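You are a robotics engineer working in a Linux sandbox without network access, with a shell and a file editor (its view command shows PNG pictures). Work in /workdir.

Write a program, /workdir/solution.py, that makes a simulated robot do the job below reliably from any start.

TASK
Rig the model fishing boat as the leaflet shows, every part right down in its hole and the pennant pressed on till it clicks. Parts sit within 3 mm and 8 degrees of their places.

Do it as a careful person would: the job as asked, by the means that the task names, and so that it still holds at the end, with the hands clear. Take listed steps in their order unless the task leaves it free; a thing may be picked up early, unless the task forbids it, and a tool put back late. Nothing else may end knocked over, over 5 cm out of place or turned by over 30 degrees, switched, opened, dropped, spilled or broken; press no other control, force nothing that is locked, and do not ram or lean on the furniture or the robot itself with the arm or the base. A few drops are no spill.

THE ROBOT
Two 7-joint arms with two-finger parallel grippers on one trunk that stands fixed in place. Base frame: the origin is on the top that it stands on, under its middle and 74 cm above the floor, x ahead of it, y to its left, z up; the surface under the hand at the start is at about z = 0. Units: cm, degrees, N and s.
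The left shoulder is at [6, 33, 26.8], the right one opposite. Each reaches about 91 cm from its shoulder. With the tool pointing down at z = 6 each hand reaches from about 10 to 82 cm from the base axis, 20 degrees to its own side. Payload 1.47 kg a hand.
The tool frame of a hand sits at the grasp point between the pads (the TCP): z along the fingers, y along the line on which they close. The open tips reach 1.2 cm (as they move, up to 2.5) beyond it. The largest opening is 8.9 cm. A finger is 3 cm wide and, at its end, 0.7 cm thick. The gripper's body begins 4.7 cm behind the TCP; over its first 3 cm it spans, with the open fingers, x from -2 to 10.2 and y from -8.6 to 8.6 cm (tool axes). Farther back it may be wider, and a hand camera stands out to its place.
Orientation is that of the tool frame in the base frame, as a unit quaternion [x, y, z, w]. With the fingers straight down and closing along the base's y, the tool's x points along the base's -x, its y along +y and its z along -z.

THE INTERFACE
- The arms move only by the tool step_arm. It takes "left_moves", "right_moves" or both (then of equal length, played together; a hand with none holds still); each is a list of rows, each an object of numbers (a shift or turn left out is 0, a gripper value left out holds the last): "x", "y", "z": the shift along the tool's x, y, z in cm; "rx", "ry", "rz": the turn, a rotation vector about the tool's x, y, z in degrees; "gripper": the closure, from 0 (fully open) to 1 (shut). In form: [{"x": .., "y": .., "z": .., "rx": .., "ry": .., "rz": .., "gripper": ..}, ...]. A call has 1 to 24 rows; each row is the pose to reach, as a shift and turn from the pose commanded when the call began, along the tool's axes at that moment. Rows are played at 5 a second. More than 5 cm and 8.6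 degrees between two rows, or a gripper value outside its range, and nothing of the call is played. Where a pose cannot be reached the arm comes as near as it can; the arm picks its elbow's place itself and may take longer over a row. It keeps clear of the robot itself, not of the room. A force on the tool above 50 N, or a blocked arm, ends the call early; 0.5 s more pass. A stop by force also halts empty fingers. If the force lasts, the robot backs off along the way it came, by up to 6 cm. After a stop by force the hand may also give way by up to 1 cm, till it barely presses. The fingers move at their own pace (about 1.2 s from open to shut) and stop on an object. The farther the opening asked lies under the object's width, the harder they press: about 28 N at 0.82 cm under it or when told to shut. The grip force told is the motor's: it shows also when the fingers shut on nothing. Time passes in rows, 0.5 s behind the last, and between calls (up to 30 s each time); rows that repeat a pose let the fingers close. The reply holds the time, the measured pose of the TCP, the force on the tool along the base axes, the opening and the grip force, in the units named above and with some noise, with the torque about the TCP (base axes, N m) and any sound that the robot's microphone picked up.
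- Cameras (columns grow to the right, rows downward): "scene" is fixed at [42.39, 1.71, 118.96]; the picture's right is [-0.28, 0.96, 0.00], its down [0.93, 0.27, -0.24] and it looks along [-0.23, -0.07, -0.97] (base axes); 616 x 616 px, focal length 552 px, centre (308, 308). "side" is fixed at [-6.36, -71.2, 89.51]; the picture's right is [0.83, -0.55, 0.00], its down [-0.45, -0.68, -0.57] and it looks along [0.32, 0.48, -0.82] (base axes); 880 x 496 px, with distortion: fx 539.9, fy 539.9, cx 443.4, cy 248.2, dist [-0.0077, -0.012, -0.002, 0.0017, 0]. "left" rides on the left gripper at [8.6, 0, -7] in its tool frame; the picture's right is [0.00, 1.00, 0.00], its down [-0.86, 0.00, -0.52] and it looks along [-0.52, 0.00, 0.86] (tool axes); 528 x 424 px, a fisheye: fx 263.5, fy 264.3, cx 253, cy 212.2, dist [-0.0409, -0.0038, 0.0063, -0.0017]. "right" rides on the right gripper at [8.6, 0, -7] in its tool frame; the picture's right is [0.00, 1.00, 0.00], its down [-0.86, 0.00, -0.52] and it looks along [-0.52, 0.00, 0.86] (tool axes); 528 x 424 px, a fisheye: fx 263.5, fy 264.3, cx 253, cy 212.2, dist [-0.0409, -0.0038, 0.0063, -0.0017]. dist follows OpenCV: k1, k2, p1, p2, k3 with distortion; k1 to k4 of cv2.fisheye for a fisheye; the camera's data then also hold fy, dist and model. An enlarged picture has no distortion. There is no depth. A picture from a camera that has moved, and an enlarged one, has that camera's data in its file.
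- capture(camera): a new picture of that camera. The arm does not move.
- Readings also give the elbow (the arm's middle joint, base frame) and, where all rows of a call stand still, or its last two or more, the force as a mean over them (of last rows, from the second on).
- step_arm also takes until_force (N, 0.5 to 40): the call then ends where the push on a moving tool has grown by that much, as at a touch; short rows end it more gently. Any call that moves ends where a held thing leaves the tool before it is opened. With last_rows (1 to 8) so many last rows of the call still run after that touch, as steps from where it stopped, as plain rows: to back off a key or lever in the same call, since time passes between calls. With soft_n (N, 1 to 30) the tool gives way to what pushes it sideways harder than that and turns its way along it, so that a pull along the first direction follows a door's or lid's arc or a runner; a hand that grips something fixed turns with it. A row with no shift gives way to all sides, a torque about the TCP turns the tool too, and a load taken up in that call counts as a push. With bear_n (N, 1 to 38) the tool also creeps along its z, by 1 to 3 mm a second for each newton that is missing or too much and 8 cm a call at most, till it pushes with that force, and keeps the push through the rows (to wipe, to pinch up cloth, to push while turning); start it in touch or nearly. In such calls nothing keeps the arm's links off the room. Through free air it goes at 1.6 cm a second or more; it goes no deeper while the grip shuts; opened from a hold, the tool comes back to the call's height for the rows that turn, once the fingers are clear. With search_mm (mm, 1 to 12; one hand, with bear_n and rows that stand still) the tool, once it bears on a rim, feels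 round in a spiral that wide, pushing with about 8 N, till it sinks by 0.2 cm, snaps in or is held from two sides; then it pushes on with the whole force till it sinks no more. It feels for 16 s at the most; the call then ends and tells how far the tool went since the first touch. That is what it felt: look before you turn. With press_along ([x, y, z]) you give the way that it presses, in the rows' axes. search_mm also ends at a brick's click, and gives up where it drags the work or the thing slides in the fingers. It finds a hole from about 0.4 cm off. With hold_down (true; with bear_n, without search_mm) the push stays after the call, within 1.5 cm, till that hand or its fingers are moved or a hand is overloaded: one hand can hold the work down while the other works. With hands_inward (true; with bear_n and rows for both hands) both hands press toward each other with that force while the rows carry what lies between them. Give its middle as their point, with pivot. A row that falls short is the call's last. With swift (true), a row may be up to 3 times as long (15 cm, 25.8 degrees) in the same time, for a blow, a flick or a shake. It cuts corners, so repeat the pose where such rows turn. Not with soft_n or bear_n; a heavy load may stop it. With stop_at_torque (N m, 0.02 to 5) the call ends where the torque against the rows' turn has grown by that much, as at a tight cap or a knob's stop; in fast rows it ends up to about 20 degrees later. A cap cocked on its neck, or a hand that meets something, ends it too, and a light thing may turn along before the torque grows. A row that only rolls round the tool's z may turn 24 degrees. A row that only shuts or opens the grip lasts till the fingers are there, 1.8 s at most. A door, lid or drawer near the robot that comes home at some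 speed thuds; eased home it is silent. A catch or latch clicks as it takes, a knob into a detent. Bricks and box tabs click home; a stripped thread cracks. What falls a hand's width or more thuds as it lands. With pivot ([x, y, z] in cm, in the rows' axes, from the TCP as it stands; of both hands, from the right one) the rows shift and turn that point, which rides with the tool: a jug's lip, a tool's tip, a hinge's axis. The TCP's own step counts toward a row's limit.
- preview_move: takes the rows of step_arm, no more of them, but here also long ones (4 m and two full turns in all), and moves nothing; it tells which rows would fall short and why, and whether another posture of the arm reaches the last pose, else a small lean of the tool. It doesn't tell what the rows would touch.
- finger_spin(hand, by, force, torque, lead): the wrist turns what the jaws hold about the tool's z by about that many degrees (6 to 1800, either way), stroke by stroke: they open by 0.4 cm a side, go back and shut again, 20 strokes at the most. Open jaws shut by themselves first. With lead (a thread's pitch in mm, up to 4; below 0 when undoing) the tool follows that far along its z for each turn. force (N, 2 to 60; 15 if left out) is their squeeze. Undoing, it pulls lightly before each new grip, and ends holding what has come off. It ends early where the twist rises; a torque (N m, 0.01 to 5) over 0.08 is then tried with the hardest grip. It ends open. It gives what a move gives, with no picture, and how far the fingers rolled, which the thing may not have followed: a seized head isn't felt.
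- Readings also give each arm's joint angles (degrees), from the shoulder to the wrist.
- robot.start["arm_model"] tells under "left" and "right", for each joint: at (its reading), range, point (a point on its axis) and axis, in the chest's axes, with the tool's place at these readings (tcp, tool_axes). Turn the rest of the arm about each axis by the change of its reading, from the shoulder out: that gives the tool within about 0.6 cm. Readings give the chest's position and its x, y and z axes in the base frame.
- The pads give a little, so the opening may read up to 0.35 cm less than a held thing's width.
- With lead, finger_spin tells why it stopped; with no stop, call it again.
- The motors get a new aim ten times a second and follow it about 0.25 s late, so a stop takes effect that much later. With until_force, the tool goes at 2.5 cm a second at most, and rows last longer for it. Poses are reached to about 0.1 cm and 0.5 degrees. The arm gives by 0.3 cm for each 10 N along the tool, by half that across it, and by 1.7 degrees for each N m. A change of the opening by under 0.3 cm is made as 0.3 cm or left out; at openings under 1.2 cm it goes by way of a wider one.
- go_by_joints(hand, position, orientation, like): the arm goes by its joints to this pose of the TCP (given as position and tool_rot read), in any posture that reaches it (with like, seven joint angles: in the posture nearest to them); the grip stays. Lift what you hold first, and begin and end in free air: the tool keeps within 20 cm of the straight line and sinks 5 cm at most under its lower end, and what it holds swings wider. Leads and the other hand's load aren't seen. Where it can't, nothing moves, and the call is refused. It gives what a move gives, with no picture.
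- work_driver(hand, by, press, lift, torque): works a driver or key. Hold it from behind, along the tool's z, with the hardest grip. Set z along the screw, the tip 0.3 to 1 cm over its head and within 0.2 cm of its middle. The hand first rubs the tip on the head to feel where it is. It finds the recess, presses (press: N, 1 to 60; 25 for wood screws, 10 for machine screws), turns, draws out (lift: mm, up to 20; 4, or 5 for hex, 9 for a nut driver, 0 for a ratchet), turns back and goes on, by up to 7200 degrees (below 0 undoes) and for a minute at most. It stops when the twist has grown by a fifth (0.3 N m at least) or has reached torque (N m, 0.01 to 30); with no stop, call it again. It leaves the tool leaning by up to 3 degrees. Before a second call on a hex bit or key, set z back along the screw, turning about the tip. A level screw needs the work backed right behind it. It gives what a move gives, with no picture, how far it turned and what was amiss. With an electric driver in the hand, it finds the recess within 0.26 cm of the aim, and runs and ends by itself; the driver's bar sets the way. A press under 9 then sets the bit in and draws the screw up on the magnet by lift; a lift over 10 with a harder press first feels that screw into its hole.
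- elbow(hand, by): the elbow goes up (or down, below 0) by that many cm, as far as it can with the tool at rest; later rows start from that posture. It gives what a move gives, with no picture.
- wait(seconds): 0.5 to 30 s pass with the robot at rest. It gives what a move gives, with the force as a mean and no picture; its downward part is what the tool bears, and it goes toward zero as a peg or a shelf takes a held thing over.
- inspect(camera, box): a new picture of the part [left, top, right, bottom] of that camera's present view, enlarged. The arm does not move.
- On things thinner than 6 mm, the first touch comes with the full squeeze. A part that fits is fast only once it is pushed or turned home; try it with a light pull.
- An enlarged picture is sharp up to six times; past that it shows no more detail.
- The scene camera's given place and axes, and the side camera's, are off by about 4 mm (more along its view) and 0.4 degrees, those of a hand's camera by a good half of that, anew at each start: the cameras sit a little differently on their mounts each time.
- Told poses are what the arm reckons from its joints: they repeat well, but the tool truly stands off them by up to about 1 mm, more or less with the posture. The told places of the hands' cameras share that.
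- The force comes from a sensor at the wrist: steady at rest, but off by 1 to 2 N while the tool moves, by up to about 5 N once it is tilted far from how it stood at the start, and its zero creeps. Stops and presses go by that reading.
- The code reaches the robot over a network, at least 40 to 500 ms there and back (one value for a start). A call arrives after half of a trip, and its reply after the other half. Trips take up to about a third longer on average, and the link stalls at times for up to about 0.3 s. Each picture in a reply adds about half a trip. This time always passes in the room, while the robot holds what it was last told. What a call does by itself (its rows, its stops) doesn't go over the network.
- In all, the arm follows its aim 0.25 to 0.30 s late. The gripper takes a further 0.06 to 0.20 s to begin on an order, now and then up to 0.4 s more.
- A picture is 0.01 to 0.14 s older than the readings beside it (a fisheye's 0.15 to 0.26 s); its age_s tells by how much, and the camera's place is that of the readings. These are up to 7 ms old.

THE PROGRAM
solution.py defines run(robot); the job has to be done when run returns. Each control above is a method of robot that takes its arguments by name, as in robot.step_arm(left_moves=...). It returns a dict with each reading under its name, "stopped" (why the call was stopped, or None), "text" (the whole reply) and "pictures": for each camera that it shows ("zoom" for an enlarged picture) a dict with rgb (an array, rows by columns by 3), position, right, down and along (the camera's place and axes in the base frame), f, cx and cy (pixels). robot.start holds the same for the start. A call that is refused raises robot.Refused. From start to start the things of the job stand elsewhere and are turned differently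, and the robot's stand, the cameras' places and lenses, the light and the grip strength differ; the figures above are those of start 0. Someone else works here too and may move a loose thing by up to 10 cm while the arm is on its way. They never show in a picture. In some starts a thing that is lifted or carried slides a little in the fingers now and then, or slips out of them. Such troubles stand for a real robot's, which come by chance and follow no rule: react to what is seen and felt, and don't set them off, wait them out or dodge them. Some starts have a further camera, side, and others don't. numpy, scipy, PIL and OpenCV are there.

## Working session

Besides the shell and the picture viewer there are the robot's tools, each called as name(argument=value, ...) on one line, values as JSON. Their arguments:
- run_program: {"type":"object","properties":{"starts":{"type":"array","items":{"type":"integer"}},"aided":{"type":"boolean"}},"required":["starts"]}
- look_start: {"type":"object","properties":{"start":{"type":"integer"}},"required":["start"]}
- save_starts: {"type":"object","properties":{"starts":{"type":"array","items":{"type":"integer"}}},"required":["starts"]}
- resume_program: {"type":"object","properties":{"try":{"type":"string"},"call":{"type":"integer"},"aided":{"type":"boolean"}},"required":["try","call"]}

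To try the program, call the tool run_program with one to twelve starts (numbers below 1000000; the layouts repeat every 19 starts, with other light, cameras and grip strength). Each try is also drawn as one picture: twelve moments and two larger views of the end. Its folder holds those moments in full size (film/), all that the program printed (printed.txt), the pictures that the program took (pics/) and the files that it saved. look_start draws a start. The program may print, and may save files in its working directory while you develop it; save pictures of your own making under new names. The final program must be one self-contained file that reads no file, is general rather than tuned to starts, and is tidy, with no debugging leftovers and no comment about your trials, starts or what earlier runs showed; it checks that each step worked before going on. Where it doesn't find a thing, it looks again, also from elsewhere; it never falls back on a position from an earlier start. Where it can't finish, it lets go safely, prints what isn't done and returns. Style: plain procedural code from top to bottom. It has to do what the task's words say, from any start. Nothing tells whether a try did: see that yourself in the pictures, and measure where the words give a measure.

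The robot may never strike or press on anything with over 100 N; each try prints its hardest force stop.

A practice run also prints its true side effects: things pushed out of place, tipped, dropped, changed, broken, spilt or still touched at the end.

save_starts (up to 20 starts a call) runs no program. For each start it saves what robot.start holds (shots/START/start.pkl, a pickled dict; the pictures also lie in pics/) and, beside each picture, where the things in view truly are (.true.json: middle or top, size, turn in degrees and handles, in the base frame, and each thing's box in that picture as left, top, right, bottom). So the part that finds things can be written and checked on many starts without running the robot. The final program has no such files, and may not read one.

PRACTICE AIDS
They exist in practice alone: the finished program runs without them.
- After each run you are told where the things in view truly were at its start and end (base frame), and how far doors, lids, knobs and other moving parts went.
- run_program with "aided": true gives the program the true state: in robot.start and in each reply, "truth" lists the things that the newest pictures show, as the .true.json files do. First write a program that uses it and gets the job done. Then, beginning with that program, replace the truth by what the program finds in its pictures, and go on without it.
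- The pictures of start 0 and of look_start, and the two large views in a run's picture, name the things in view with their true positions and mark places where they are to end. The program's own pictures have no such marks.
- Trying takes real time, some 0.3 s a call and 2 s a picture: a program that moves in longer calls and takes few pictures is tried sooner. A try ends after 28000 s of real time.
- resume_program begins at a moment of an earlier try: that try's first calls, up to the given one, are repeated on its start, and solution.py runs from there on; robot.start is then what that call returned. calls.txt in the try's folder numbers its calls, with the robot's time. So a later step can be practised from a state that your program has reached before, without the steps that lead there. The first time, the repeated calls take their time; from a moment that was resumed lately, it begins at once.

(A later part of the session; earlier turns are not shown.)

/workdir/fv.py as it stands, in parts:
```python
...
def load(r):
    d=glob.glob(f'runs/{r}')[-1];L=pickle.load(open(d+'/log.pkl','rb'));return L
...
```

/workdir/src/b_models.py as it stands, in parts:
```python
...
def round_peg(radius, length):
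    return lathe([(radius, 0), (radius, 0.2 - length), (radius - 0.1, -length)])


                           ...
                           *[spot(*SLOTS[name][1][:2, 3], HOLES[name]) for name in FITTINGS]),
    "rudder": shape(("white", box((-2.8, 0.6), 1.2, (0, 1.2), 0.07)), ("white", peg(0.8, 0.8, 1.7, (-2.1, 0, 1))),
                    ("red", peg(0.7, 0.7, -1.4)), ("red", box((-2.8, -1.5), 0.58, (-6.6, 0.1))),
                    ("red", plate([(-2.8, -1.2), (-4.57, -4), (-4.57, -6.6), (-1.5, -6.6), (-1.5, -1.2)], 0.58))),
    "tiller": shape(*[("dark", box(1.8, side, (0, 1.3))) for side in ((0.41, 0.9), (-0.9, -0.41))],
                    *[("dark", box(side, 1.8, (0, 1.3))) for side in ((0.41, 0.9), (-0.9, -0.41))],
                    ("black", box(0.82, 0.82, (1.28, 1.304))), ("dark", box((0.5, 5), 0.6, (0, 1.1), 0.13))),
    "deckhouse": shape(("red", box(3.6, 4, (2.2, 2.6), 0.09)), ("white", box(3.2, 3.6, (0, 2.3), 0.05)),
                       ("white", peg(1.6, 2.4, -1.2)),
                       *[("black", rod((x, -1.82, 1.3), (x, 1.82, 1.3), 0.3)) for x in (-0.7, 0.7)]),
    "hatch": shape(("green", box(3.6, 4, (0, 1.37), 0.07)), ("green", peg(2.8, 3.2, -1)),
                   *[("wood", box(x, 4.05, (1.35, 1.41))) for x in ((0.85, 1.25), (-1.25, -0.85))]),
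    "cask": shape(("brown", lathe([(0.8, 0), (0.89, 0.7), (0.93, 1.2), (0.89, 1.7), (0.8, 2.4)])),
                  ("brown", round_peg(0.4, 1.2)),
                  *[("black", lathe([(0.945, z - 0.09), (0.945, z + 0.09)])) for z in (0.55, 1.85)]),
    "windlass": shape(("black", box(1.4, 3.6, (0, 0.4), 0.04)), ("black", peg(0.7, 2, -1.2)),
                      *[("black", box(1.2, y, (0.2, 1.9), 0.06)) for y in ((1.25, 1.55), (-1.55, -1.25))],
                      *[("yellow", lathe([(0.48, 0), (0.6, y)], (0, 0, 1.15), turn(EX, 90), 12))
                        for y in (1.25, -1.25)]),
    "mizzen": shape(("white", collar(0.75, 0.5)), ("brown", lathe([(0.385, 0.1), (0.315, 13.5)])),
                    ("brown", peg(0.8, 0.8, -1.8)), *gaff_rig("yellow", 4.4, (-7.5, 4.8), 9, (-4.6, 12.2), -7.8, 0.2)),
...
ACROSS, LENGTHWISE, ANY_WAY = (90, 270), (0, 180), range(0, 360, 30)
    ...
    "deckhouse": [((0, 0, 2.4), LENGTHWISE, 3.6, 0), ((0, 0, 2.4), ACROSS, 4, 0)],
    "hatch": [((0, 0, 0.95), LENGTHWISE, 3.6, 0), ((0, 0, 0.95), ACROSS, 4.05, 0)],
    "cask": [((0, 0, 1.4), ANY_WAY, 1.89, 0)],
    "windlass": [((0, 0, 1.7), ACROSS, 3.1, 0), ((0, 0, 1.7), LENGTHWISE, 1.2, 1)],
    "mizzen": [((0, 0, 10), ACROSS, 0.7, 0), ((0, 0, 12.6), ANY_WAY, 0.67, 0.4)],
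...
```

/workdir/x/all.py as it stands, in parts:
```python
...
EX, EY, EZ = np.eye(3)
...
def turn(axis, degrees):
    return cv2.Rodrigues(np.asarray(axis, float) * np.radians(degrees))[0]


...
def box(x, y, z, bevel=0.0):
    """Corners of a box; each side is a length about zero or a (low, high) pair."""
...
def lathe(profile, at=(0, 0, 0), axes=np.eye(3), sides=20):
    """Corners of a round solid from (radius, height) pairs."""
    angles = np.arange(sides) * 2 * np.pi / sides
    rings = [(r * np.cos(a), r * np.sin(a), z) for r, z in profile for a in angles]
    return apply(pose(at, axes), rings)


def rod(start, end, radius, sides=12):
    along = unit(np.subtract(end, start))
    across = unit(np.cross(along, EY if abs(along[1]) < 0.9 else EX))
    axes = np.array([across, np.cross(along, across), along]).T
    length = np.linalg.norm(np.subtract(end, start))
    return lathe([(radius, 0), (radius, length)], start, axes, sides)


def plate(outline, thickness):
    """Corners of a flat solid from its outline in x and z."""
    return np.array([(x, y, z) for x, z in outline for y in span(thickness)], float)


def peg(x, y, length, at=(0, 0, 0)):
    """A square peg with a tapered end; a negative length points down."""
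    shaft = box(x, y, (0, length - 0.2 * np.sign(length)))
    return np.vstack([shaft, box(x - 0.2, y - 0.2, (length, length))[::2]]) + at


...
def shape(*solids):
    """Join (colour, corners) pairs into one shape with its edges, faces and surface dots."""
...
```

```bash
cd /workdir && cat x/debug.py && cat sim.py && cat fm.py && cat bu.py && cat x/b1.py && cat dev.py
```

```text
# ======== DEV ONLY
import pickle, time, traceback
np.set_printoptions(precision=2, suppress=True, linewidth=200)
DBG = dict(n=0, calls=0, t0=time.time(), raw=[])
def _draw(view, T):
    im = cv2.resize(view["rgb"], None, fx=1.5, fy=1.5, interpolation=cv2.INTER_CUBIC)
    for u in project(view, apply(T, outline(view, T, 200)[0])):
        cv2.circle(im, tuple(np.round(u * 1.5 + .25).astype(int).tolist()), 1, (0, 255, 255), -1)
    return im
_rp = read_picture
def read_picture(hand, shot):
    p = _rp(hand, shot); p["rgb"] = shot["rgb"]; p["id"] = len(DBG["raw"]); DBG["raw"].append(0)
    small = {k: v for k, v in p.items() if k not in ("smooth", "slopes", "distances", "rgb")}
    small["jpg"] = cv2.imencode(".jpg", shot["rgb"][..., ::-1], [cv2.IMWRITE_JPEG_QUALITY, 97, cv2.IMWRITE_JPEG_SAMPLING_FACTOR, 0x111111])[1]
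    DBG["raw"][-1] = small
    return p
_vo = view_of
def view_of(picture, name, *a):
    return dict(_vo(picture, name, *a), name=name)
_fit = fit
FITS = []
def fit(views, T, frame, play):
    R, s = _fit(views, T, frame, play)
    d = inverse(frame) @ R @ inverse(T) @ frame
    print(f"  fit{len(FITS)} {views[0]['name']} p{[v['id'] for v in views]} sup {s:.2f} d {d[:3,3]} r {turn_vector(d[:3,:3]).round(1)}")
    FITS.append(dict(name=views[0]["name"], views=[(v["id"], v["screens"]) for v in views], T=T, frame=frame, play=play, R=R, s=s))
    return R, s
_search = search
def search(name, pictures, allowed, spots):
    r = _search(name, pictures, allowed, spots)
    print("  search", name, [p["id"] for p in pictures], [(round(float(s), 2), middle_of(name, T).round(1).tolist(), round(float(T[2, 2]), 1)) for s, T in r[:3]])
    return r
class _Spy:
    def __init__(s, r): s._r = r; s.start = r.start; s.Refused = r.Refused
    def __getattr__(s, k):
        f = getattr(s._r, k)
        def g(**kw):
            DBG["calls"] += 1
            try: r = f(**kw)
            except s.Refused as e:
                print("  REFUSED", k, e); raise
            if k != "inspect":
                h = kw.get("hand") or ("left" if "left_moves" in kw else "right")
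                snd = [l for l in r["text"].split("\n") if "sound" in l.lower() or "click" in l.lower() or "thud" in l.lower() or "short" in l.lower() or "search" in l.lower()]
                print(f"  #{DBG['calls']} t{r['clock']:.0f} {k[:4]} {h[0]} {r[h+'_position']} F{r[h+'_wrist_force']} M{r[h+'_ft_torque']} w{r[h+'_grip_width']}", {a: b for a, b in kw.items() if np.isscalar(b) and a != 'hand'} or "", (r["stopped"] or "")[:70], snd or "")
            return r
        return g
def _trace(fn):
    def g(*a, **k):
        print(">", fn.__name__, *[x for x in a if isinstance(x, str)], f"[{time.time()-DBG['t0']:.0f}s]")
        STATES[DBG["calls"]] = pickle.dumps((dict(places), {k: v for k, v in now.items() if k not in ("robot", "refusals")}))
        return fn(*a, **k)
    return g
STATES = {}
for _n in TRACED: globals()[_n] = _trace(globals()[_n])
_run = run
def run(robot):
    try: _run(_Spy(robot))
    except Exception: traceback.print_exc(file=__import__("sys").stdout)
    pickle.dump(dict(raw=DBG["raw"], fits=FITS, states=STATES), open("log.pkl", "wb"))
    print(f"END {time.time()-DBG['t0']:.0f}s", "\n" * 3000)
_pw = plan_way
def plan_way(name):
    p = _pw(name); H = inverse(p["pick"]["hold"])
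    ln = lambda T: round(float(np.degrees(np.arccos(-T[2, 2]))))
    print("  PLAN", name, p["hand"], round(p["cost"], 1), "lean", ln(p["pick"]["part"] @ H), ln(p["put"]["part"] @ H), "w", p["width"], "tcp", H[:3, 3], "x", H[:3, 0], "to", p["put"]["part"][:3, 3])
    return p
"""offline stand-in robot: python3 sim.py LAYOUT [drop=name,..] [move=name,..] [slide=name] [seed=n] [only=a,b] [quick=1]"""
import sys,os,pickle,glob,time as _t
os.environ['OMP_NUM_THREADS']='1'
import dev
from dev import np,cv2,Rotation,ConvexHull,pose,turn,apply,inverse,shifted,EZ,EY,EX,SHAPES,SEATS,SLOTS,kind,COLOURS,CAMERA,tip_reach,HANDS,unit,turn_angle
cv2.setNumThreads(1)
MESH={}
def rgb_of(c):
    if c=='any':return np.array([70.,75,90])
    a,b,m=COLOURS[c][0];g=4.7+m-(a+b)/3;return np.exp([g+a,g,g+b])-8
def mesh(k):
    if k not in MESH:
        o=[]
        for c,P in SHAPES[k]['solids']:
            for e in np.unique(np.round(ConvexHull(P).equations,4),axis=0):
                o.append((rgb_of(c),P[abs(P@e[:3]+e[3])<6e-3],e))
        MESH[k]=o
    return MESH[k]
def render(things,C,f,cx,cy,rng):
    S=1056;f*=2;cx*=2;cy*=2;im=np.empty((S,S,3),np.float32);im[:]=rgb_of('table');zb=np.full((S,S),1e9,np.float32)
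    U=((np.arange(S)+.5-cx)/f).astype(np.float32);V=((np.arange(S)+.5-cy)/f).astype(np.float32)
    for n,T in things.items():
        if n=='clutter':continue
        M=inverse(C)@T;eye=inverse(M)[:3,3]
        for col,P,e in mesh(kind(n)):
            if e[:3]@eye+e[3]<=0 or len(P)<3:continue
            Q=apply(M,P)
            if Q[:,2].min()<1:continue
            u=Q[:,:2]/Q[:,2:]*f+(cx-.5,cy-.5);lo=np.floor(u.min(0)).clip(0,S).astype(int);hi=(np.ceil(u.max(0))+1).clip(0,S).astype(int)
            if (hi<=lo).any():continue
            m=np.zeros((hi[1]-lo[1],hi[0]-lo[0]),np.uint8);cv2.fillConvexPoly(m,cv2.convexHull(np.int32((u-lo)*16)),1,shift=4)
            N=M[:3,:3]@e[:3];z=(np.float32(N@Q[0])/(np.float32(N[0])*U[None,lo[0]:hi[0]]+np.float32(N[1])*V[lo[1]:hi[1],None]+np.float32(N[2]))).clip(Q[:,2].min(),Q[:,2].max())
            w=np.s_[lo[1]:hi[1],lo[0]:hi[0]];m=(m>0)&(z<zb[w]);zb[w][m]=z[m];im[w][m]=col*(.85+.17*(T[:3,:3]@e[:3])@(.3,.2,.93))
    im=cv2.GaussianBlur(cv2.resize(im,(528,528),interpolation=cv2.INTER_AREA),(0,0),.8)
    return np.uint8((im+rng.normal(size=(528,528,1))*1.5).clip(0,255))
class Sim:
    class Refused(Exception):pass
    def __init__(s,l,o):
        import tp
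        s.o=o;s.rng=np.random.default_rng(int(o.get('seed',[0])[0])*100+l);tp.setup(l);s.W=dict(dev.places);s.W.update(dev.truth(l))
        s.start=dev.Fake(l).start;s.q={h:np.array(s.start[h+'_joint angles']) for h in HANDS};s.w={h:8.87 for h in HANDS};s.held=None;s.n=0;s.bumps=set()
        s.T={h:dev.tool_at(h,s.q[h]) for h in HANDS};s.start.update(s.reply());s.rest=set()
    def world(s):
        W=dict(s.W)
        if s.held:W[s.held[1]]=s.T[s.held[0]]@s.held[2]
        return W
    def reply(s,stopped=None,text=''):
        s.n+=1;r=dict(stopped=stopped,text=text,clock=s.n)
        for h in HANDS:r.update({h+'_position':s.T[h][:3,3].round(2).tolist(),h+'_tool_rot':Rotation.from_matrix(s.T[h][:3,:3]).as_quat().round(4).tolist(),h+'_joint angles':s.q[h].round(1).tolist(),h+'_grip_width':round(s.w[h],2),h+'_wrist_force':[0,0,0],h+'_ft_torque':[0,0,0]})
        return r
    def check(s,h,fine=True):
        B=dev.fine_hand(s.w[h]);C=apply(s.T[h],B[:,:3]);R=np.where(B[:,3]>1,B[:,3]-.4,B[:,3]-.05)
        if s.held and s.held[0]==h:
            P=apply(s.T[h]@s.held[2],SHAPES[kind(s.held[1])]['crust'][::2]);C=np.vstack([C,P]);R=np.r_[R,np.full(len(P),-.12)]
        if (C[:,2]-R).min()<0:s.bump(h,'table')
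        for n,T in s.W.items():
            b=SHAPES[kind(n)];Q=apply(inverse(T),C);k=np.linalg.norm(Q-b['middle'],axis=1)<b['radius']+R
            if n in dev.TOPS or (s.held and n==SEATS[s.held[1]][0]):k&=R>0
            if k.any():
                d=np.maximum.reduceat(Q[k]@b['planes'][:,:3].T+b['planes'][:,3],b['first_plane'],axis=1).min(1)
                d=np.where(d>0,np.maximum(d,dev.room_of(n)['tree'].query(Q[k])[0]-.1),d)
                if (d<R[k]-.03).any():s.bump(h,n)
    def bump(s,h,n):
        if (n,s.n) not in s.bumps:print('  !!BUMP',h,n,'holding',s.held and s.held[1])
        s.bumps.add((n,s.n))
    def scatter(s,n,T,rests,reach):
        b=SHAPES[kind(n)];tree=dev.cKDTree(np.vstack([apply(A,SHAPES[kind(k)]['crust'])[:,:2] for k,A in s.W.items() if k!=n and not(n=='hull' and k in s.rest)]))
        for i in range(3000):
            d=np.r_[s.rng.uniform(-1,1,2)*(reach+i/100*bool(rests)),0]
            A=pose(apply(T,b['middle'])*(1,1,0)+d,turn(EZ,s.rng.uniform(0,360)))@rests[s.rng.integers(len(rests))] if rests else shifted(T,d)@pose(axes=turn(EZ,s.rng.normal()*8))
            if tree.query(apply(A,b['crust'])[:,:2])[0].min()>.8 and apply(A,b['middle'])[0]>8:
                for k in [n]+(list(s.rest) if n=='hull' else []):s.W[k]=A@inverse(T)@s.W.get(k,T)
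                print('  !!PUT',n,A[:3,3],A[2,:3]);return
    def trouble(s,k,n):
        if kind(n) in s.o.get(k,[]):s.o[k].remove(kind(n));return True
    def go_by_joints(s,hand,position,orientation,like):
        q0=s.q[hand]
        for t in np.linspace(0,1,12):s.q[hand]=q0+(np.array(like)-q0)*t;s.T[hand]=dev.tool_at(hand,s.q[hand]);s.check(hand)
        for n in list(s.W):
            if np.linalg.norm(s.W[n][:3,3]-position)<16 and (n!='hull' or len(s.rest)>2) and s.trouble('move',n):s.scatter(n,s.W[n],None,7)
        if s.held and s.held[0]==hand:
            n=s.held[1]
            if s.trouble('slide',n):
                P=pose((0,0,1.5));d=s.T[hand][2,:3]*(-.35,0,-.35);s.held[2]=P@pose(d,turn(EY,s.rng.normal()*5))@inverse(P)@s.held[2];print('  !!SLID')
            elif s.trouble('drop',n):
                T=s.world()[n];s.held=None;s.w[hand]=0.;s.scatter(n,T,dev.rest_poses(n),8);return s.reply('stopped: the held thing left the tool')
        return s.reply()
    def grip(s,h,w):
        if s.held and s.held[0]==h:
            if w>s.w[h]:
                n=s.held[1];T=s.W[n]=s.world()[n];s.held=None;on,seat=SEATS[n];off=inverse(s.W[on]@seat)@T
                if np.linalg.norm(off[:3,3])<1:s.rest.add(n);s.W[n]=pose((s.W[on]@seat)[:3,3],T[:3,:3])
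            return
        for n,T in s.W.items():
            if n in SEATS and w<s.w[h]:
                Q=apply(inverse(s.T[h])@T,np.vstack([SHAPES[kind(n)]['dots'],SHAPES[kind(n)]['corners']]));Q=Q[(abs(Q[:,0])<1.5)&(Q[:,2]>-1.2)&(Q[:,2]<2.5)&(abs(Q[:,1])<s.w[h]/2)]
                if len(Q) and np.ptp(Q[:,1])>w:
                    s.w[h]=np.ptp(Q[:,1]);s.held=[h,n,shifted(inverse(s.T[h])@s.W.pop(n),-EY*(Q[:,1].max()+Q[:,1].min())/2)];s.rest.discard(n);return
        s.w[h]=w
    def step_arm(s,left_moves=None,right_moves=None,**k):
        h='left' if left_moves else 'right';T0=s.T[h];rows=left_moves or right_moves;assert len(rows)<=24
        for r in rows:
            T=T0@pose([r.get(a,0) for a in 'xyz'],turn([r.get('r'+a,0) for a in 'xyz'],1))
            if np.linalg.norm(T[:3,3]-s.T[h][:3,3])>5 or turn_angle(inverse(T)@s.T[h])>8.6:raise s.Refused('row too long')
            q=dev.follow(h,s.q[h],[T])
            if q is None:print('  !!SHORT');return s.reply(text='short')
            s.q[h]=q[0];down=T[2,3]<s.T[h][2,3];s.T[h]=T
            if s.held and s.held[0]==h and down:
                n=s.held[1];A=s.world()[n];on,seat=SEATS[n];off=(inverse(s.W[on]@seat)@A)[:3,3]
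                low=off[2]-(np.hypot(*off[:2])>.13)*dev.STROKES[kind(n)] if np.hypot(*off[:2])<2 else apply(A,SHAPES[kind(n)]['corners'])[:,2].min()
                if low<0:s.T[h]=shifted(T,-low*EZ);return s.reply('stopped: the force on the tool changed by as much as was asked','sound: a click'*(n=='pennant'))
            s.check(h)
            if 'gripper' in r:s.grip(h,8.87*(1-r['gripper']))
        return s.reply()
    def wait(s,seconds):return s.reply()
    def inspect(s,camera,box):
        L=s.start['pictures'][camera];K=np.array([[L['f'],0,L['cx']],[0,L['fy'],L['cy']],[0,0,1]]);l,t,r,b=box;assert 0<=l<r and 0<=t<b
        P=cv2.fisheye.undistortPoints(np.array([[(x,y) for x in(l,(l+r)/2,r) for y in(t,(t+b)/2,b)]],float),K,np.array(L['dist']))[0]
        f=528/np.ptp(P,axis=0).max();c=264-f*(P.min(0)+P.max(0))/2;T=s.T[camera];C=T@CAMERA;F=pose((0,s.w[camera]/2,tip_reach(s.w[camera])))
        rgb=render({**s.world(),'finger 1':T@F,'finger 2':T@pose(axes=turn(EZ,180))@F},C@pose((.1,-.15,.3)),f,*c,s.rng)
        return dict(s.reply(),pictures=dict(zoom=dict(rgb=rgb,position=C[:3,3],right=C[:3,0],down=C[:3,1],along=C[:3,2],f=f,cx=c[0],cy=c[1])))
if __name__=='__main__':
    l=int(sys.argv[1]);o={a.split('=')[0]:a.split('=')[1].split(',') for a in sys.argv[2:]}
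    R=Sim(l,o);G={'__name__':'sol'};exec(compile(open('solution.py').read(),'/workdir/solution.py','exec'),G);_t.sleep=lambda x:0
    os.makedirs(f'runs/sim{l}',exist_ok=True);P0=dict(R.W)
    if 'only' in o:
        first=list(map(kind,SEATS)).index(o['only'][0]);inst=G['install'];done=list(SEATS)[:first]
        for n in done:R.W[n]=P0[n]=R.W[SEATS[n][0]]@SEATS[n][1];R.rest.add(n)
        G['install']=lambda n:inst(n) if kind(n) in o['only'] else None
        ov=G['overview'];G['overview']=lambda *a:ov(*a) if G['places'] else [];G['final_check']=lambda:[]
        def stock(p):G['places'].update(P0);G['now']['floor']=0;G['now']['seated']+=done
        G['take_stock']=stock
    os.chdir(f'runs/sim{l}');G['run'](R)
    print('RESULT',l,'missing',[n for n in SEATS if n not in R.rest and ('only' not in o or kind(n) in o['only'])],'bumps',len(R.bumps),'calls',R.n)
# fm.py cols size RUN:spec ...   (spec = fit[:i,j] or pN; RUN may be omitted to repeat)
from fv import *
ims=[]
for a in sys.argv[3:]:
    if '/' in a: r,a=a.split('/');L=load(r if '_' in r or 'sim' in r else r.split('.')[0].zfill(3)+'_*t'+r.split('.')[1])
    if a[0]=='p': ims.append(over(picture(L,int(a[1:])),None,r+' '+a));continue
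    k,_,sel=a.partition(':');k=int(k);V=views(L,k)
    for v in (V if not sel else [V[int(j)] for j in sel.split(',')]): ims.append(over(v,L['fits'][k]['R'],f"{r} fit{k} p{v['id']}"))
mon(ims,int(sys.argv[1]),size=int(sys.argv[2]))
# bundle adjustment of model dimensions over logged fits
from fv import *
def groups(name,runs,least=.45,most=14):
    G=[]
    for r in runs:
        for d in sorted(glob.glob(f'runs/{r}')):
            if not os.path.exists(d+'/log.pkl'):continue
            L=pickle.load(open(d+'/log.pkl','rb'));seen=[]
            for k in reversed(range(len(L['fits']))):
                F=L['fits'][k];ids={i for i,_ in F['views']}
                if kind(F['name'])==name and F['s']>least and not any(ids<=s for s in seen):
                    seen.append(ids);G.append(dict(L=dict(raw={i:L['raw'][i] for i in ids},fits={k:F}),k=k,T=F['R'],tag=d[5:8]+d[13:]+f' {k}',rest=F['play'][3]<.005))
    G=[G[i] for i in np.unique(np.linspace(0,len(G)-1,most).astype(int))]
    for g in G:g['views']=views(g['L'],g['k'])
    return G
def bundle(G,make,par,sig=.1,reaches=(8,6,4,3,3,2)):
    keys=list(par);p0=np.array([par[k] for k in keys],float);p=p0.copy();n=len(p)
    C=lambda p:np.vstack([c for _,c in make(**dict(zip(keys,p)))])
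    for g in G:g['T0']=g['T'];g['c']=np.zeros(6)
    for reach in reaches:
        body=shape(*make(**dict(zip(keys,p))));dC=np.array([(C(p+1e-4*e)-C(p))/1e-4 for e in np.eye(n)]);E=body['corners'][body['ends']];D=E[:,1]-E[:,0]
        J=[];r=[];w=[];prior=[np.full(n,sig)]
        for gi,g in enumerate(G):
            T=g['T'];prior.append([.5,.5,.5]+([.005,.005,.1] if g['rest'] else [.1,.1,.1]))
            for v in g['views']:
                v['body']=body;pts,nor=outline(v,T,400)
                if len(pts)<10:continue
                t=(((pts[:,None]-E[:,0])*D).sum(2)/((D*D).sum(1)+1e-12)).clip(0,1);e=np.linalg.norm(E[:,0]+t[...,None]*D-pts[:,None],axis=2).argmin(1);t=t[np.arange(len(e)),e][:,None]
                dP=dC[:,body['ends'][e,0]]*(1-t)+dC[:,body['ends'][e,1]]*t
                W=apply(T,pts);off,clear=nearest_edges(v,project(v,W),nor,reach);seen=apply(inverse(v['camera']),W)
                pull=(np.column_stack([nor,-(nor*seen[:,:2]).sum(1)/seen[:,2]])*(v['f']/seen[:,2:]))@v['camera'][:3,:3].T
                j=np.zeros((len(pts),n+6*len(G)));j[:,:n]=np.einsum('knj,nj->nk',dP,pull@T[:3,:3]);j[:,n+6*gi:n+6*gi+6]=np.hstack([pull,np.cross(W-T[:3,3],pull)])
                J.append(j);r.append(off);w.append(clear)
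        J=np.vstack(J);r=np.concatenate(r);w=np.concatenate(w);P=1/np.concatenate(prior)**2;x0=np.concatenate([p-p0]+[g['c'] for g in G]);x=0*x0
        for _ in range(6):
            m=r-J@x;W=w/(1+(m/max(reach/3,.8))**2)/4;x=np.linalg.solve(J.T*W@J+np.diag(P),J.T*W@r-P*x0)
        p=p+x[:n]
        for gi,g in enumerate(G):c=x[n+6*gi:n+6*gi+6];g['c']+=c;g['T']=pose(g['T'][:3,3]+c[:3],twist(c)[:3,:3]@g['T'][:3,:3])
    print(len(G),'groups; within 1px',np.mean(w*(abs(m)<1)).round(2),'clear',w.mean().round(2),{k:round(float(v),3) for k,v in zip(keys,p)})
    return dict(zip(keys,p))
def show(G,k=3):return [over(g['views'][-1],g['T'],g['tag']) for g in G[::max(1,len(G)//k)][:k]]
def peg1(x,y,length,c=.1,at=(0,0,0)):
    return np.vstack([box(x,y,(0,length-c*np.sign(length))),box(x-.2,y-.2,(length,length))[::2]])+at
import sys;sys.path.insert(0,'.')
from bu import *
R=['013*'];ims=[]
G=groups('hatch',R);bundle(G,lambda h,b,x0,x1,sy,sz,s0,X,pl:(("green", box(X, 4, (0, h), b)), ("green", peg1(2.8, 3.2, -pl)),*[("wood", box(x, sy, (s0, sz))) for x in ((x0, x1), (-x1, -x0))]),dict(h=1.38,b=.07,x0=.85,x1=1.25,sy=4.05,sz=1.43,s0=1.33,X=3.6,pl=1));ims+=show(G,2)
G=groups('windlass',R);bundle(G,lambda h,b,cx,y0,y1,ch,cb,r0,r1,dz,pl,X,py,ry:(("black", box(X, 3.6, (0, h), b)), ("black", peg1(0.7, py, -pl)),*[("black", box(cx, y, (0.2, ch), cb)) for y in ((y0, y1), (-y1, -y0))],*[("yellow", lathe([(r0, 0), (r1, s*ry),(r1, s*y0)], (0, 0, dz), turn(EX, 90), 16)) for s in (1, -1)]),dict(h=.4,b=.04,cx=1.2,y0=1.12,y1=1.5,ch=1.95,cb=.08,r0=.45,r1=.55,dz=1.2,pl=1.2,X=1.4,py=2,ry=1.));ims+=show(G,3)
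G=groups('cask',R);bundle(G,lambda r0,r1,r2,H,pl,rb,z0,z1,hb:(("brown", lathe([(r0, 0), (r1, H/4), (r2, H/2), (r1, H*.75), (r0, H)])),("brown", lathe([(.4, 0), (.4, .1-pl), (.3, -pl)])),*[("black", lathe([(rb, z - hb), (rb, z + hb)])) for z in (z0, z1)]),dict(r0=.78,r1=.89,r2=.93,H=2.4,pl=1.2,rb=.945,z0=.55,z1=1.85,hb=.09));ims+=show(G,3)
G=groups('tiller',R);bundle(G,lambda H,o,L,w,z0,z1,b,X:(*[("dark", box(2*X, side, (0, H))) for side in ((o, 0.9), (-0.9, -o))],*[("dark", box(side, 1.8, (0, H))) for side in ((o, X), (-X, -o))],("black", box(2*o, 2*o, (H-.02, H+.004))), ("dark", box((0.5, L), w, (z0, z1), b))),dict(H=1.3,o=.41,L=5,w=.6,z0=0,z1=1.1,b=.13,X=.9));ims+=show(G,1)
G=groups('deckhouse',R);bundle(G,lambda Y,z0,z1,b,x,y,c,pl,px,pz,pr:(("red", box(3.6, Y, (z0, z1), b)), ("white", box(x, y, (0, 2.3), c)),("white", peg1(1.6, 2.4, -pl)),*[("black", rod((s*px, -y/2-.02, pz), (s*px, y/2+.02, pz), pr)) for s in (-1, 1)]),dict(Y=4,z0=2.2,z1=2.6,b=.09,x=3.2,y=3.6,c=.05,pl=1.2,px=.7,pz=1.3,pr=.3));ims+=show(G,1)
G=groups('rudder',R+['011*','012*'],most=24);bundle(G,lambda w,h,b,px,pt,pl,f,a,t,lo,k1,k2,A,pw:(("white", box((-2.8, 0.6), w, (0, h), b)), ("white", peg1(pw, pw, pt-1,.2, (px, 0, 1))),("red", peg1(0.7, 0.7, -pl)), ("red", box((a, f), t, (lo, 0.1))),("red", plate([(a, k1), (A, k2), (A, lo), (f, lo), (f, k1)], t))),dict(w=1.2,h=1.2,b=.07,px=-2.1,pt=2.7,pl=1.4,f=-1.5,a=-2.8,t=.58,lo=-6.6,k1=-1.2,k2=-4,A=-4.57,pw=.8));ims+=show(G,2)
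mon(ims,4,size=400)
import os,glob,pickle,time,json
os.environ['OMP_NUM_THREADS']='1'
def source(): return ''.join(open(f).read() for f in sorted(glob.glob('/workdir/src/*.py')))
open('/workdir/x/all.py','w').write(source())
exec(compile(source(),'/workdir/x/all.py','exec'))
np.set_printoptions(precision=2,suppress=True,linewidth=200)
from mon import mon
from sv import log
from tr import things
NAMES={'model boat hull':'hull','red mainsail':'mainsail','white jib':'jib','yellow mizzen sail':'mizzen','fishing pole':'pole','deckhouse':'deckhouse','hatch cover':'hatch','windlass':'windlass','little cask':'cask','rudder':'rudder','tiller':'tiller','blue pennant':'pennant'}
class Fake:
    class Refused(Exception):pass
    def __init__(s,l): s.start=pickle.load(open(f'/workdir/shots/{l}/start.pkl','rb'))
def truth(l):
    o={}
    for t in things(l):
        n=NAMES.get(t['name'])
        if n and n!='pole' and t['tilt']<10:
            R=turn(EZ,t['yaw']);o[n]=pose(t['centre']-R@SHAPES[n]['middle'],R)
    o['hull'][2,3]=8
    o['sail_rack']=o['rudder']@inverse(SLOTS['rudder'][1]);o['fittings_rack']=o['tiller']@inverse(SLOTS['tiller'][1])
    for r in('sail_rack','fittings_rack'):o[r][2,3]=2.4
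    for n,(r,T) in SLOTS.items():
        if n not in FITTINGS:o[n]=o[r]@T
    return o
def pic(e):
    now[e['hand']]['width']=e['width'];p=read_picture(e['hand'],e['pic']);p['rgb']=e['pic']['rgb'];p['tag']=e['tag'];return p
def draw(p,items,crop=False,bodies=None):
    im=cv2.resize(p['rgb'],None,fx=2,fy=2,interpolation=cv2.INTER_CUBIC);us=[]
    for n,T in items.items():
        b=bodies[n] if bodies else SHAPES[kind(n)]
        for u in project(p,apply(T,outline(dict(p,body=b,screens={} if bodies else screens(p,n)),T)[0])):
            cv2.circle(im,tuple(np.round(u*2+.5).astype(int).tolist()),1,(0,255,255),-1);us.append(u*2)
    if crop and len(us):
        us=np.array(us);c=(us.min(0)+us.max(0))/2;r=min(528,int(np.ptp(us,axis=0).max()/2+25));c=np.clip(c,r,1056-r).astype(int)
        im=im[c[1]-r:c[1]+r,c[0]-r:c[0]+r]
    return im
def pair(w):
    F=pose((0,w/2,tip_reach(w)));return shape(*[(c,apply(T,p)) for T in(F,pose(axes=turn(EZ,180))@F) for c,p in SHAPES['finger']['solids']],*SHAPES['palm']['solids'])
def cal(L):
    for h in HANDS:
        E=[e for e in L if e['tag']=='cal' and e['hand']==h];P=[pic(e) for e in E];T0=P[0]['tool']
        B=[pair(e['width']) for e in E]
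        for p in P:p['camera']=T0@CAMERA
        T,s=refine([dict(p,body=b,screens={}) for p,b in zip(P,B)],T0,T0@CAMERA,np.array([.25,.25,.5,.004,.004,.004]),reaches=(60,40,25,15,8,5,3))
        now[h]['camera']=inverse(T)@T0@CAMERA
    return [draw(p,{'f':T},bodies={'f':b}) for p,b in zip(P,B)]
```

View /workdir/start0/pics/000_scene.png

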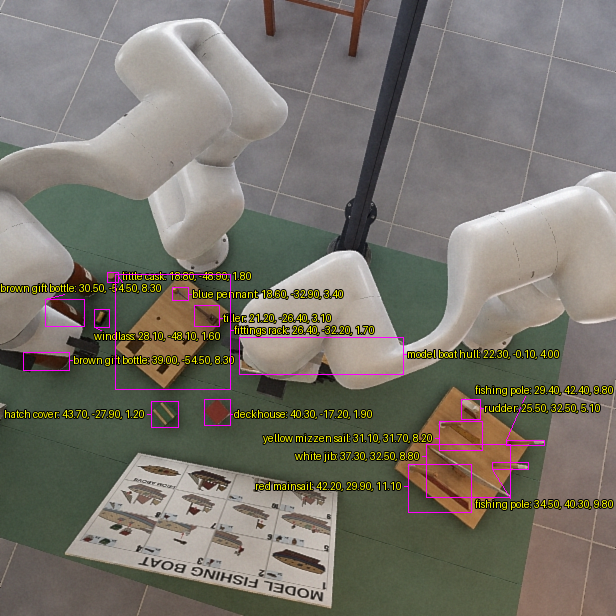

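```bash
cd /workdir && python3 - <<'E'
import re
p='src/b_models.py';s=open(p).read()
a=s.index('    "rudder": shape(');b=s.index('    "mizzen": shape(')
s=s[:a]+'''    "rudder": shape(("white", box((-2.8, 0.6), 1.2, (0, 1.2), 0.07)), ("white", peg(0.8, 0.8, 1.7, (-2.1, 0, 1))),
                    ("red", peg(0.7, 0.7, -1.35)), ("red", box((-2.8, -1.54), 0.5, (-6.6, 0.1))),
                    ("red", plate([(-2.8, -1.2), (-4.6, -4), (-4.6, -6.6), (-1.54, -6.6), (-1.54, -1.2)], 0.5))),
    "tiller": shape(*[("dark", box(1.8, side, (0, 1.3))) for side in ((0.41, 0.9), (-0.9, -0.41))],
                    *[("dark", box(side, 1.8, (0, 1.3))) for side in ((0.41, 0.9), (-0.9, -0.41))],
                    ("black", box(0.82, 0.82, (1.28, 1.304))), ("dark", box((0.5, 4.97), 0.6, (0, 1.17), 0.13))),
    "deckhouse": shape(("red", box(3.6, 4, (2.17, 2.6), 0.12)), ("white", box(3.2, 3.6, (0, 2.3), 0.05)),
                       ("white", peg(1.6, 2.4, -1.2)),
                       *[("black", rod((x, -1.82, 1.25), (x, 1.82, 1.25), 0.3)) for x in (-0.7, 0.7)]),
    "hatch": shape(("green", box(3.6, 4, (0, 1.4), 0.09)), ("green", peg(2.8, 3.2, -1)),
                   *[("wood", box(x, 4, (1.38, 1.5))) for x in ((0.8, 1.2), (-1.2, -0.8))]),
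    "cask": shape(("brown", lathe([(0.79, 0), (0.88, 0.6), (0.905, 1.15), (0.88, 1.7), (0.79, 2.3)])),
                  ("brown", round_peg(0.4, 1.25)),
                  *[("black", lathe([(0.925, z - 0.09), (0.925, z + 0.09)])) for z in (0.5, 1.78)]),
    "windlass": shape(("black", box(1.4, 3.6, (0, 0.4), 0.07)), ("black", peg(0.7, 2, -1.2)),
                      *[("black", box(1.2, y, (0.2, 1.91), 0.08)) for y in ((1.1, 1.5), (-1.5, -1.1))],
                      *[("yellow", lathe([(0.45, 0), (0.55, y)], (0, 0, 1.24), turn(EX, 90), 12))
                        for y in (1.1, -1.1)]),
'''+s[b:]
s=s.replace('''"hatch": [((0, 0, 0.95), LENGTHWISE, 3.6, 0), ((0, 0, 0.95), ACROSS, 4.05, 0)],''','''"hatch": [((0, 0, 0.95), LENGTHWISE, 3.6, 0), ((0, 0, 0.95), ACROSS, 4, 0)],''')
s=s.replace('ANY_WAY, 1.89, 0)','ANY_WAY, 1.87, 0)')
s=s.replace('[((0, 0, 1.7), ACROSS, 3.1, 0), ((0, 0, 1.7), LENGTHWISE, 1.2, 1)]','[((0, 0, 1.5), ACROSS, 3.6, 0), ((0, 0, 1.5), LENGTHWISE, 1.4, 0)]')
open(p,'w').write(s)
E
python3 - <<'E'
import json,glob
for f in sorted(glob.glob('/workdir/shots/0/pics/*scene*.true.json'))[:1]:
    for t in json.load(open(f)) if isinstance(json.load(open(f)),list) else json.load(open(f))['things']:
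        print(t)
E
ls runs; sed -n 1,80p runs/013_start4/printed.txt | cut -c1-200
```

```text
{'name': 'model boat hull', 'centre': [22.3, -0.1, 4.0], 'size': [33.0, 11.0, 8.0], 'yaw': 110.0, 'tilt': 0, 'foot_top_z': [0.0, 8.0], 'box': [239, 337, 403, 374]}
{'name': 'red mainsail', 'centre': [42.2, 29.9, 11.1], 'size': [13.4, 1.7, 21.3], 'yaw': -112.0, 'tilt': 2, 'foot_top_z': [0.2, 21.9], 'box': [408, 464, 471, 512]}
{'name': 'white jib', 'centre': [37.3, 32.5, 8.8], 'size': [14.4, 1.4, 16.3], 'yaw': -112.0, 'tilt': 0, 'foot_top_z': [0.6, 16.9], 'box': [426, 444, 510, 497]}
{'name': 'yellow mizzen sail', 'centre': [31.1, 31.7, 8.2], 'size': [8.6, 1.5, 15.3], 'yaw': -112.0, 'tilt': 2, 'foot_top_z': [0.4, 15.9], 'box': [439, 421, 482, 450]}
{'name': 'fishing pole', 'centre': [29.4, 42.4, 9.8], 'size': [1.1, 1.1, 18.3], 'yaw': -112.0, 'tilt': 0, 'foot_top_z': [0.6, 18.9], 'box': [506, 440, 544, 445]}
{'name': 'fishing pole', 'centre': [34.5, 40.3, 9.8], 'size': [1.1, 1.1, 18.3], 'yaw': -112.0, 'tilt': 0, 'foot_top_z': [0.6, 18.9], 'box': [492, 462, 528, 469]}
{'name': 'deckhouse', 'centre': [40.3, -17.2, 1.9], 'size': [3.6, 4.0, 3.8], 'yaw': -31.0, 'tilt': 0, 'foot_top_z': [0.0, 3.8], 'box': [204, 399, 230, 425]}
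{'name': 'hatch cover', 'centre': [43.7, -27.9, 1.2], 'size': [3.6, 4.0, 2.4], 'yaw': -31.0, 'tilt': 0, 'foot_top_z': [0.0, 2.4], 'box': [151, 401, 178, 427]}
{'name': 'windlass', 'centre': [28.1, -48.1, 1.6], 'size': [1.4, 3.6, 3.1], 'yaw': 83.0, 'tilt': 0, 'foot_top_z': [0.0, 3.1], 'box': [94, 309, 109, 327]}
{'name': 'little cask', 'centre': [18.8, -48.9, 1.8], 'size': [1.9, 1.9, 3.6], 'yaw': 31.0, 'tilt': 0, 'foot_top_z': [0.0, 3.6], 'box': [107, 272, 118, 282]}
{'name': 'rudder', 'centre': [25.5, 32.5, 5.1], 'size': [5.2, 1.2, 9.3], 'yaw': -112.0, 'tilt': 0, 'foot_top_z': [0.4, 9.7], 'box': [461, 399, 480, 419]}
{'name': 'tiller', 'centre': [21.2, -26.4, 3.1], 'size': [5.9, 1.8, 1.3], 'yaw': -112.0, 'tilt': 0, 'foot_top_z': [2.4, 3.7], 'box': [194, 305, 219, 326]}
{'name': 'blue pennant', 'centre': [18.6, -32.9, 3.4], 'size': [4.2, 1.3, 1.9], 'yaw': -112.0, 'tilt': 0, 'foot_top_z': [2.4, 4.3], 'box': [172, 287, 188, 300]}
{'name': 'brown gift bottle', 'centre': [39.0, -54.5, 8.3], 'size': [5.2, 5.2, 16.5], 'yaw': -76.0, 'tilt': 0, 'foot_top_z': [0.0, 16.5], 'box': [23, 352, 69, 370]}
{'name': 'brown gift bottle', 'centre': [30.5, -54.5, 8.3], 'size': [5.2, 5.2, 16.5], 'yaw': -88.0, 'tilt': 0, 'foot_top_z': [0.0, 16.5], 'box': [45, 299, 84, 326]}
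{'name': 'fittings rack', 'centre': [26.4, -32.2, 1.7], 'size': [14.0, 21.0, 3.3], 'yaw': -112.0, 'tilt': 0, 'foot_top_z': [0.0, 3.3], 'box': [115, 274, 230, 389]}
002_start1
003_start1
004_start15
005_start15
006_start15
007_start15
008_start19
008_start20
009_start21
009_start22
009_start23
009_start24
009_start25
009_start26
009_start27
009_start28
009_start29
010_start30
010_start31
010_start32
010_start33
010_start34
010_start35
010_start36
010_start37
011_start9
012_start0
012_start1
012_start12
012_start15
012_start3
012_start4
012_start7
012_start9
013_start15
013_start4
013_start7
013_start9
014_start4
015_start4
016_start4
sim4
  #1 t1 step l [38.99, 2.96, 39.99] F[0.1, 0.1, 0.0] M[-0.02, 0.02, 0.01] w8.89   
  #2 t2 step r [45.76, -44.6, 40.06] F[0.0, 0.0, 0.3] M[0.01, 0.01, 0.0] w8.89   
  #3 t5 go_b l [51.04, 42.99, 43.51] F[0.2, 0.5, 0.1] M[-0.08, 0.03, 0.0] w8.89   
  #4 t7 go_b l [24.71, 77.52, 44.63] F[0.0, -0.6, 0.3] M[0.07, -0.02, -0.01] w8.89   
  #5 t10 go_b r [28.8, -9.51, 45.91] F[0.6, 0.0, 0.3] M[0.01, 0.1, -0.02] w8.89   
  #6 t12 step r [28.78, -9.51, 45.93] F[0.5, 0.1, 0.3] M[-0.01, 0.07, -0.02] w1.94   
  #8 t14 step r [28.78, -9.51, 45.92] F[0.5, 0.1, 0.1] M[-0.01, 0.05, -0.02] w8.89   
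  #12 t17 go_b r [31.95, -38.78, 45.93] F[0.4, 0.0, 0.1] M[-0.01, 0.06, -0.02] w8.89   
  #14 t21 go_b r [24.78, -77.51, 44.64] F[0.3, 0.0, -0.1] M[-0.01, 0.04, -0.01] w8.89   
  #15 t24 go_b l [26.48, 41.86, 45.83] F[0.7, 0.6, 0.2] M[-0.09, 0.1, -0.01] w8.89   
  #16 t26 step l [26.5, 41.86, 45.85] F[0.7, 0.4, -0.2] M[-0.05, 0.09, 0.0] w1.94   
  #18 t29 step l [26.53, 41.84, 45.95] F[0.6, 0.6, 0.1] M[-0.1, 0.09, -0.01] w8.89   
  #22 t32 go_b l [26.48, 18.12, 45.92] F[0.5, 0.4, 0.3] M[-0.07, 0.11, -0.04] w8.89   
  #24 t35 go_b l [28.94, 69.4, 45.94] F[0.4, 0.2, 0.2] M[-0.05, 0.04, 0.01] w8.89   
> take_stock [35s]
  search hull [3, 4, 8, 9, 10] [(1.3, [31.4, 1.3, 4.0], 1.0), (0.65, [31.9, -3.0, 4.0], 1.0), (0.52, [19.7, 108.8, 4.0], 1.0)]
  search fittings_rack [3, 4, 8, 9, 10] [(1.27, [33.7, -32.3, 1.2], 1.0), (0.95, [27.0, 36.4, 1.2], 1.0), (0.86, [31.9, 37.3, 1.2], 1.0)]
  search sail_rack [3, 4, 8, 9, 10] [(1.17, [31.3, 35.8, 1.2], 1.0), (0.57, [62.7, -10.3, 1.2], 1.0), (0.46, [59.1, -69.6, 1.2], 1.0)]
  search bottle [3, 4, 8, 9, 10] [(1.12, [30.6, -49.5, 8.2], 1.0), (0.98, [39.2, -49.7, 8.2], 1.0), (0.93, [22.1, -49.6, 8.2], 1.0)]
  search deckhouse [3, 4, 8, 9, 10] [(1.13, [40.3, -18.8, 1.8], 0.1), (0.48, [39.1, 101.0, 1.9], 0.1)]
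  search hatch [3, 4, 8, 9, 10] [(1.03, [49.5, -28.1, 1.2], 1.0), (0.07, [38.0, -9.1, 2.0], 0.0), (0.02, [47.9, 32.4, 1.8], -0.0)]
  search windlass [3, 4, 8, 9, 10] [(0.91, [18.5, -38.9, 1.5], 1.0), (0.41, [30.3, 48.7, 1.6], 1.0), (0.41, [39.0, 42.7, 1.6], 1.0)]
  search cask [3, 4, 8, 9, 10] [(1.1, [47.7, -43.0, 1.8], -1.0), (0.45, [34.2, 45.0, 0.9], 0.0), (0.41, [33.1, 32.1, 4.2], -1.0)]
> install rudder [89s]
  PLAN rudder right 3.1 lean 15 15 w 3.4 tcp [-1.1  -0.02  2.76] x [-0.    0.97 -0.26] to [ 32.61 -13.9    8.04]
> take rudder [91s]
  #26 t67 step r [24.79, -77.49, 44.61] F[0.4, 0.1, -0.1] M[-0.02, 0.07, -0.01] w5.18   
  #27 t71 go_b l [24.78, 77.48, 44.65] F[0.2, -0.2, 0.4] M[0.02, 0.02, 0.01] w8.89   
  #28 t73 go_b r [52.05, -52.43, 49.81] F[-0.1, 0.1, -0.2] M[-0.02, -0.01, 0.0] w5.18   
  #29 t76 go_b r [54.8, -14.59, 52.88] F[0.1, 0.2, 0.1] M[-0.04, 0.02, 0.0] w5.18   
  #30 t79 go_b r [24.16, 34.06, 21.31] F[0.0, -0.4, -0.3] M[0.07, 0.03, -0.01] w5.18   
  fit0 rudder p[11] sup 0.93 d [-0.01  0.06 -0.1 ] r [ 0.2 -0.2 -0.8]
  #32 t85 step r [21.58, 35.9, 9.72] F[-0.4, -0.2, 0.4] M[0.03, -0.05, -0.01] w5.18 {'until_force': 6}  
  fit1 rudder p[11, 12] sup 0.96 d [-0.02  0.02 -0.05] r [-0.1 -0.1  0.1]
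  #34 t88 step r [21.58, 35.9, 9.73] F[-0.3, -0.3, 0.3] M[0.05, -0.05, -0.02] w3.38   
  #35 t93 step r [21.5, 35.93, 20.24] F[-0.4, -0.8, -0.5] M[0.12, -0.04, -0.03] w3.38 {'until_force': 20}  
> insert right [132s]
  #36 t95 go_b r [25.31, 30.81, 33.92] F[-0.3, -0.1, 0.5] M[0.0, -0.02, -0.02] w3.38   
  #37 t100 go_b r [32.66, -15.0, 22.76] F[-0.1, 0.0, -0.1] M[-0.01, -0.01, -0.01] w3.38   
  fit2 hull p[13] sup 0.93 d [ 0.05 -0.05 -0.22] r [-0. -0.  0.]
  fit3 rudder p[14] sup 0.91 d [-0.02  0.02 -0.  ] r [-0.3 -0.3 -0.1]
  fit4 rudder p[14] sup 0.91 d [-0.02  0.02 -0.  ] r [-0.3 -0.3 -0.1]
  #40 t106 step r [32.76, -14.99, 13.65] F[0.5, 0.2, 0.6] M[-0.03, 0.1, -0.01] w3.38 {'until_force': 6}  
  fit5 hull p[13, 15] sup 0.88 d [-0.02 -0.05  0.09] r [0. 0. 0.]
  fit6 rudder p[15] sup 0.93 d [ 0.01  0.   -0.01] r [ 0.  -0.1  0.2]
  fit7 rudder p[15] sup 0.92 d [ 0.02  0.   -0.03] r [ 0.  -0.2  0.2]
  #42 t108 step r [32.72, -14.98, 12.47] F[0.3, 0.0, 0.1] M[0.01, 0.05, -0.01] w3.38 {'until_force': 6}  
  #43 t113 step r [32.67, -14.96, 10.8] F[-0.1, 0.5, 0.0] M[-0.08, -0.01, -0.03] w3.38 {'until_force': 5} stopped in row 21 (right hand): the force on the tool changed by as mu 
   off rudder [0.09 0.   0.03] [ 0.1   0.24 -0.08]
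  #44 t115 step r [32.67, -14.99, 10.77] F[-3.2, -2.9, 7.5] M[0.05, 0.22, 0.07] w3.38 {'until_force': 12} stopped in row 7 (right hand): the force on the tool changed by as muc 
   off rudder [0.08 0.   0.01] [ 0.08 -0.22 -0.02]
  #45 t116 step r [32.64, -14.99, 10.75] F[0.3, 0.0, 0.2] M[0.0, 0.05, 0.0] w4.28   
  #47 t120 step r [31.15, -15.07, 16.54] F[0.1, 0.2, 0.1] M[-0.03, 0.02, -0.02] w4.28 {'until_force': 20}  
  fit8 rudder p[16] sup 0.91 d [ 0.   -0.12 -0.04] r [ 2.1 -0.2 -0.2]
> install tiller [165s]
  PLAN tiller left 1.3 lean 0 2 w 1.8 tcp [ 0.  -0.   2.8] x [ 1. -0. -0.] to [ 32.79 -16.14   8.95]
> take tiller [165s]
  #48 t123 step l [24.75, 77.49, 44.62] F[0.1, -0.1, 0.1] M[0.01, 0.0, 0.01] w3.56   
  #49 t126 go_b r [44.72, -48.15, 33.22] F[-0.1, -0.1, 0.4] M[0.0, 0.0, -0.01] w4.28   
  #50 t128 go_b r [24.68, -77.53, 44.66] F[0.1, 0.1, 0.4] M[-0.01, 0.03, 0.0] w4.28   
  #51 t131 go_b l [60.4, 46.19, 39.47] F[0.6, 0.3, 0.0] M[-0.04, 0.1, -0.01] w3.56   
  #52 t134 go_b l [50.42, -11.44, 23.27] F[0.1, 0.0, 0.1] M[0.01, 0.01, 0.01] w3.56   
  #53 t135 go_b l [26.43, -27.25, 9.7] F[0.4, 0.2, 0.4] M[-0.03, 0.06, 0.0] w3.56   
  fit9 tiller p[17] sup 0.85 d [ 0.09  0.01 -0.2 ] r [ 0.4  0.1 -0.3]
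  #55 t138 step l [26.46, -27.22, 4.9] F[0.1, 0.0, 0.4] M[0.0, 0.01, 0.01] w3.56 {'until_force': 6}  
  fit10 tiller p[17, 18] sup 0.72 d [-0.01 -0.02  0.12] r [1.5 0.2 0.1]
  #57 t140 step l [26.39, -27.39, 5.03] F[0.2, 0.0, 0.3] M[0.0, 0.03, 0.01] w3.56 {'until_force': 6}  
  fit11 tiller p[17, 18, 19] sup 0.73 d [ 0.03 -0.01  0.02] r [-1.5 -0.7 -0.1]
  #59 t142 step l [26.42, -27.31, 5.04] F[0.3, 0.1, 0.2] M[-0.01, 0.04, 0.01] w3.56 {'until_force': 6}  
  #60 t144 step l [26.33, -27.34, 5.04] F[0.1, -0.1, 0.2] M[0.02, 0.02, 0.01] w1.8   
  #61 t147 step l [26.33, -27.38, 11.01] F[0.2, 0.1, 0.3] M[-0.01, 0.03, 0.01] w1.8 {'until_force': 20}  
> insert left [190s]
  #62 t149 go_b l [27.34, -24.32, 15.65] F[0.2, 0.0, 0.0] M[0.0, 0.02, 0.01] w1.8   
  #63 t152 go_b l [32.8, -16.26, 19.28] F[0.2, -0.2, 0.3] M[0.02, 0.03, 0.01] w1.8   
  fit12 rudder p[20] sup 0.82 d [-0.09  0.03  0.03] r [0.  0.  1.2]
  fit13 tiller p[21] sup 0.77 d [0.01 0.14 0.05] r [ 0.  -0.1  0.2]
  fit14 tiller p[21] sup 0.89 d [-0.06  0.14  0.16] r [-0.1 -0.8  0.2]
  #66 t154 step l [32.84, -16.42, 19.3] F[0.1, -0.2, 0.2] M[0.03, 0.01, 0.0] w1.8 {'until_force': 6}  
  #67 t156 step l [32.71, -16.2, 14.82] F[0.0, -0.2, 0.3] M[0.03, -0.01, 0.01] w1.8 {'until_force': 6}  
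  fit15 rudder p[20, 22] sup 0.98 d [-0.08  0.02  0.05] r [ 0.1  0.1 -1. ]
```

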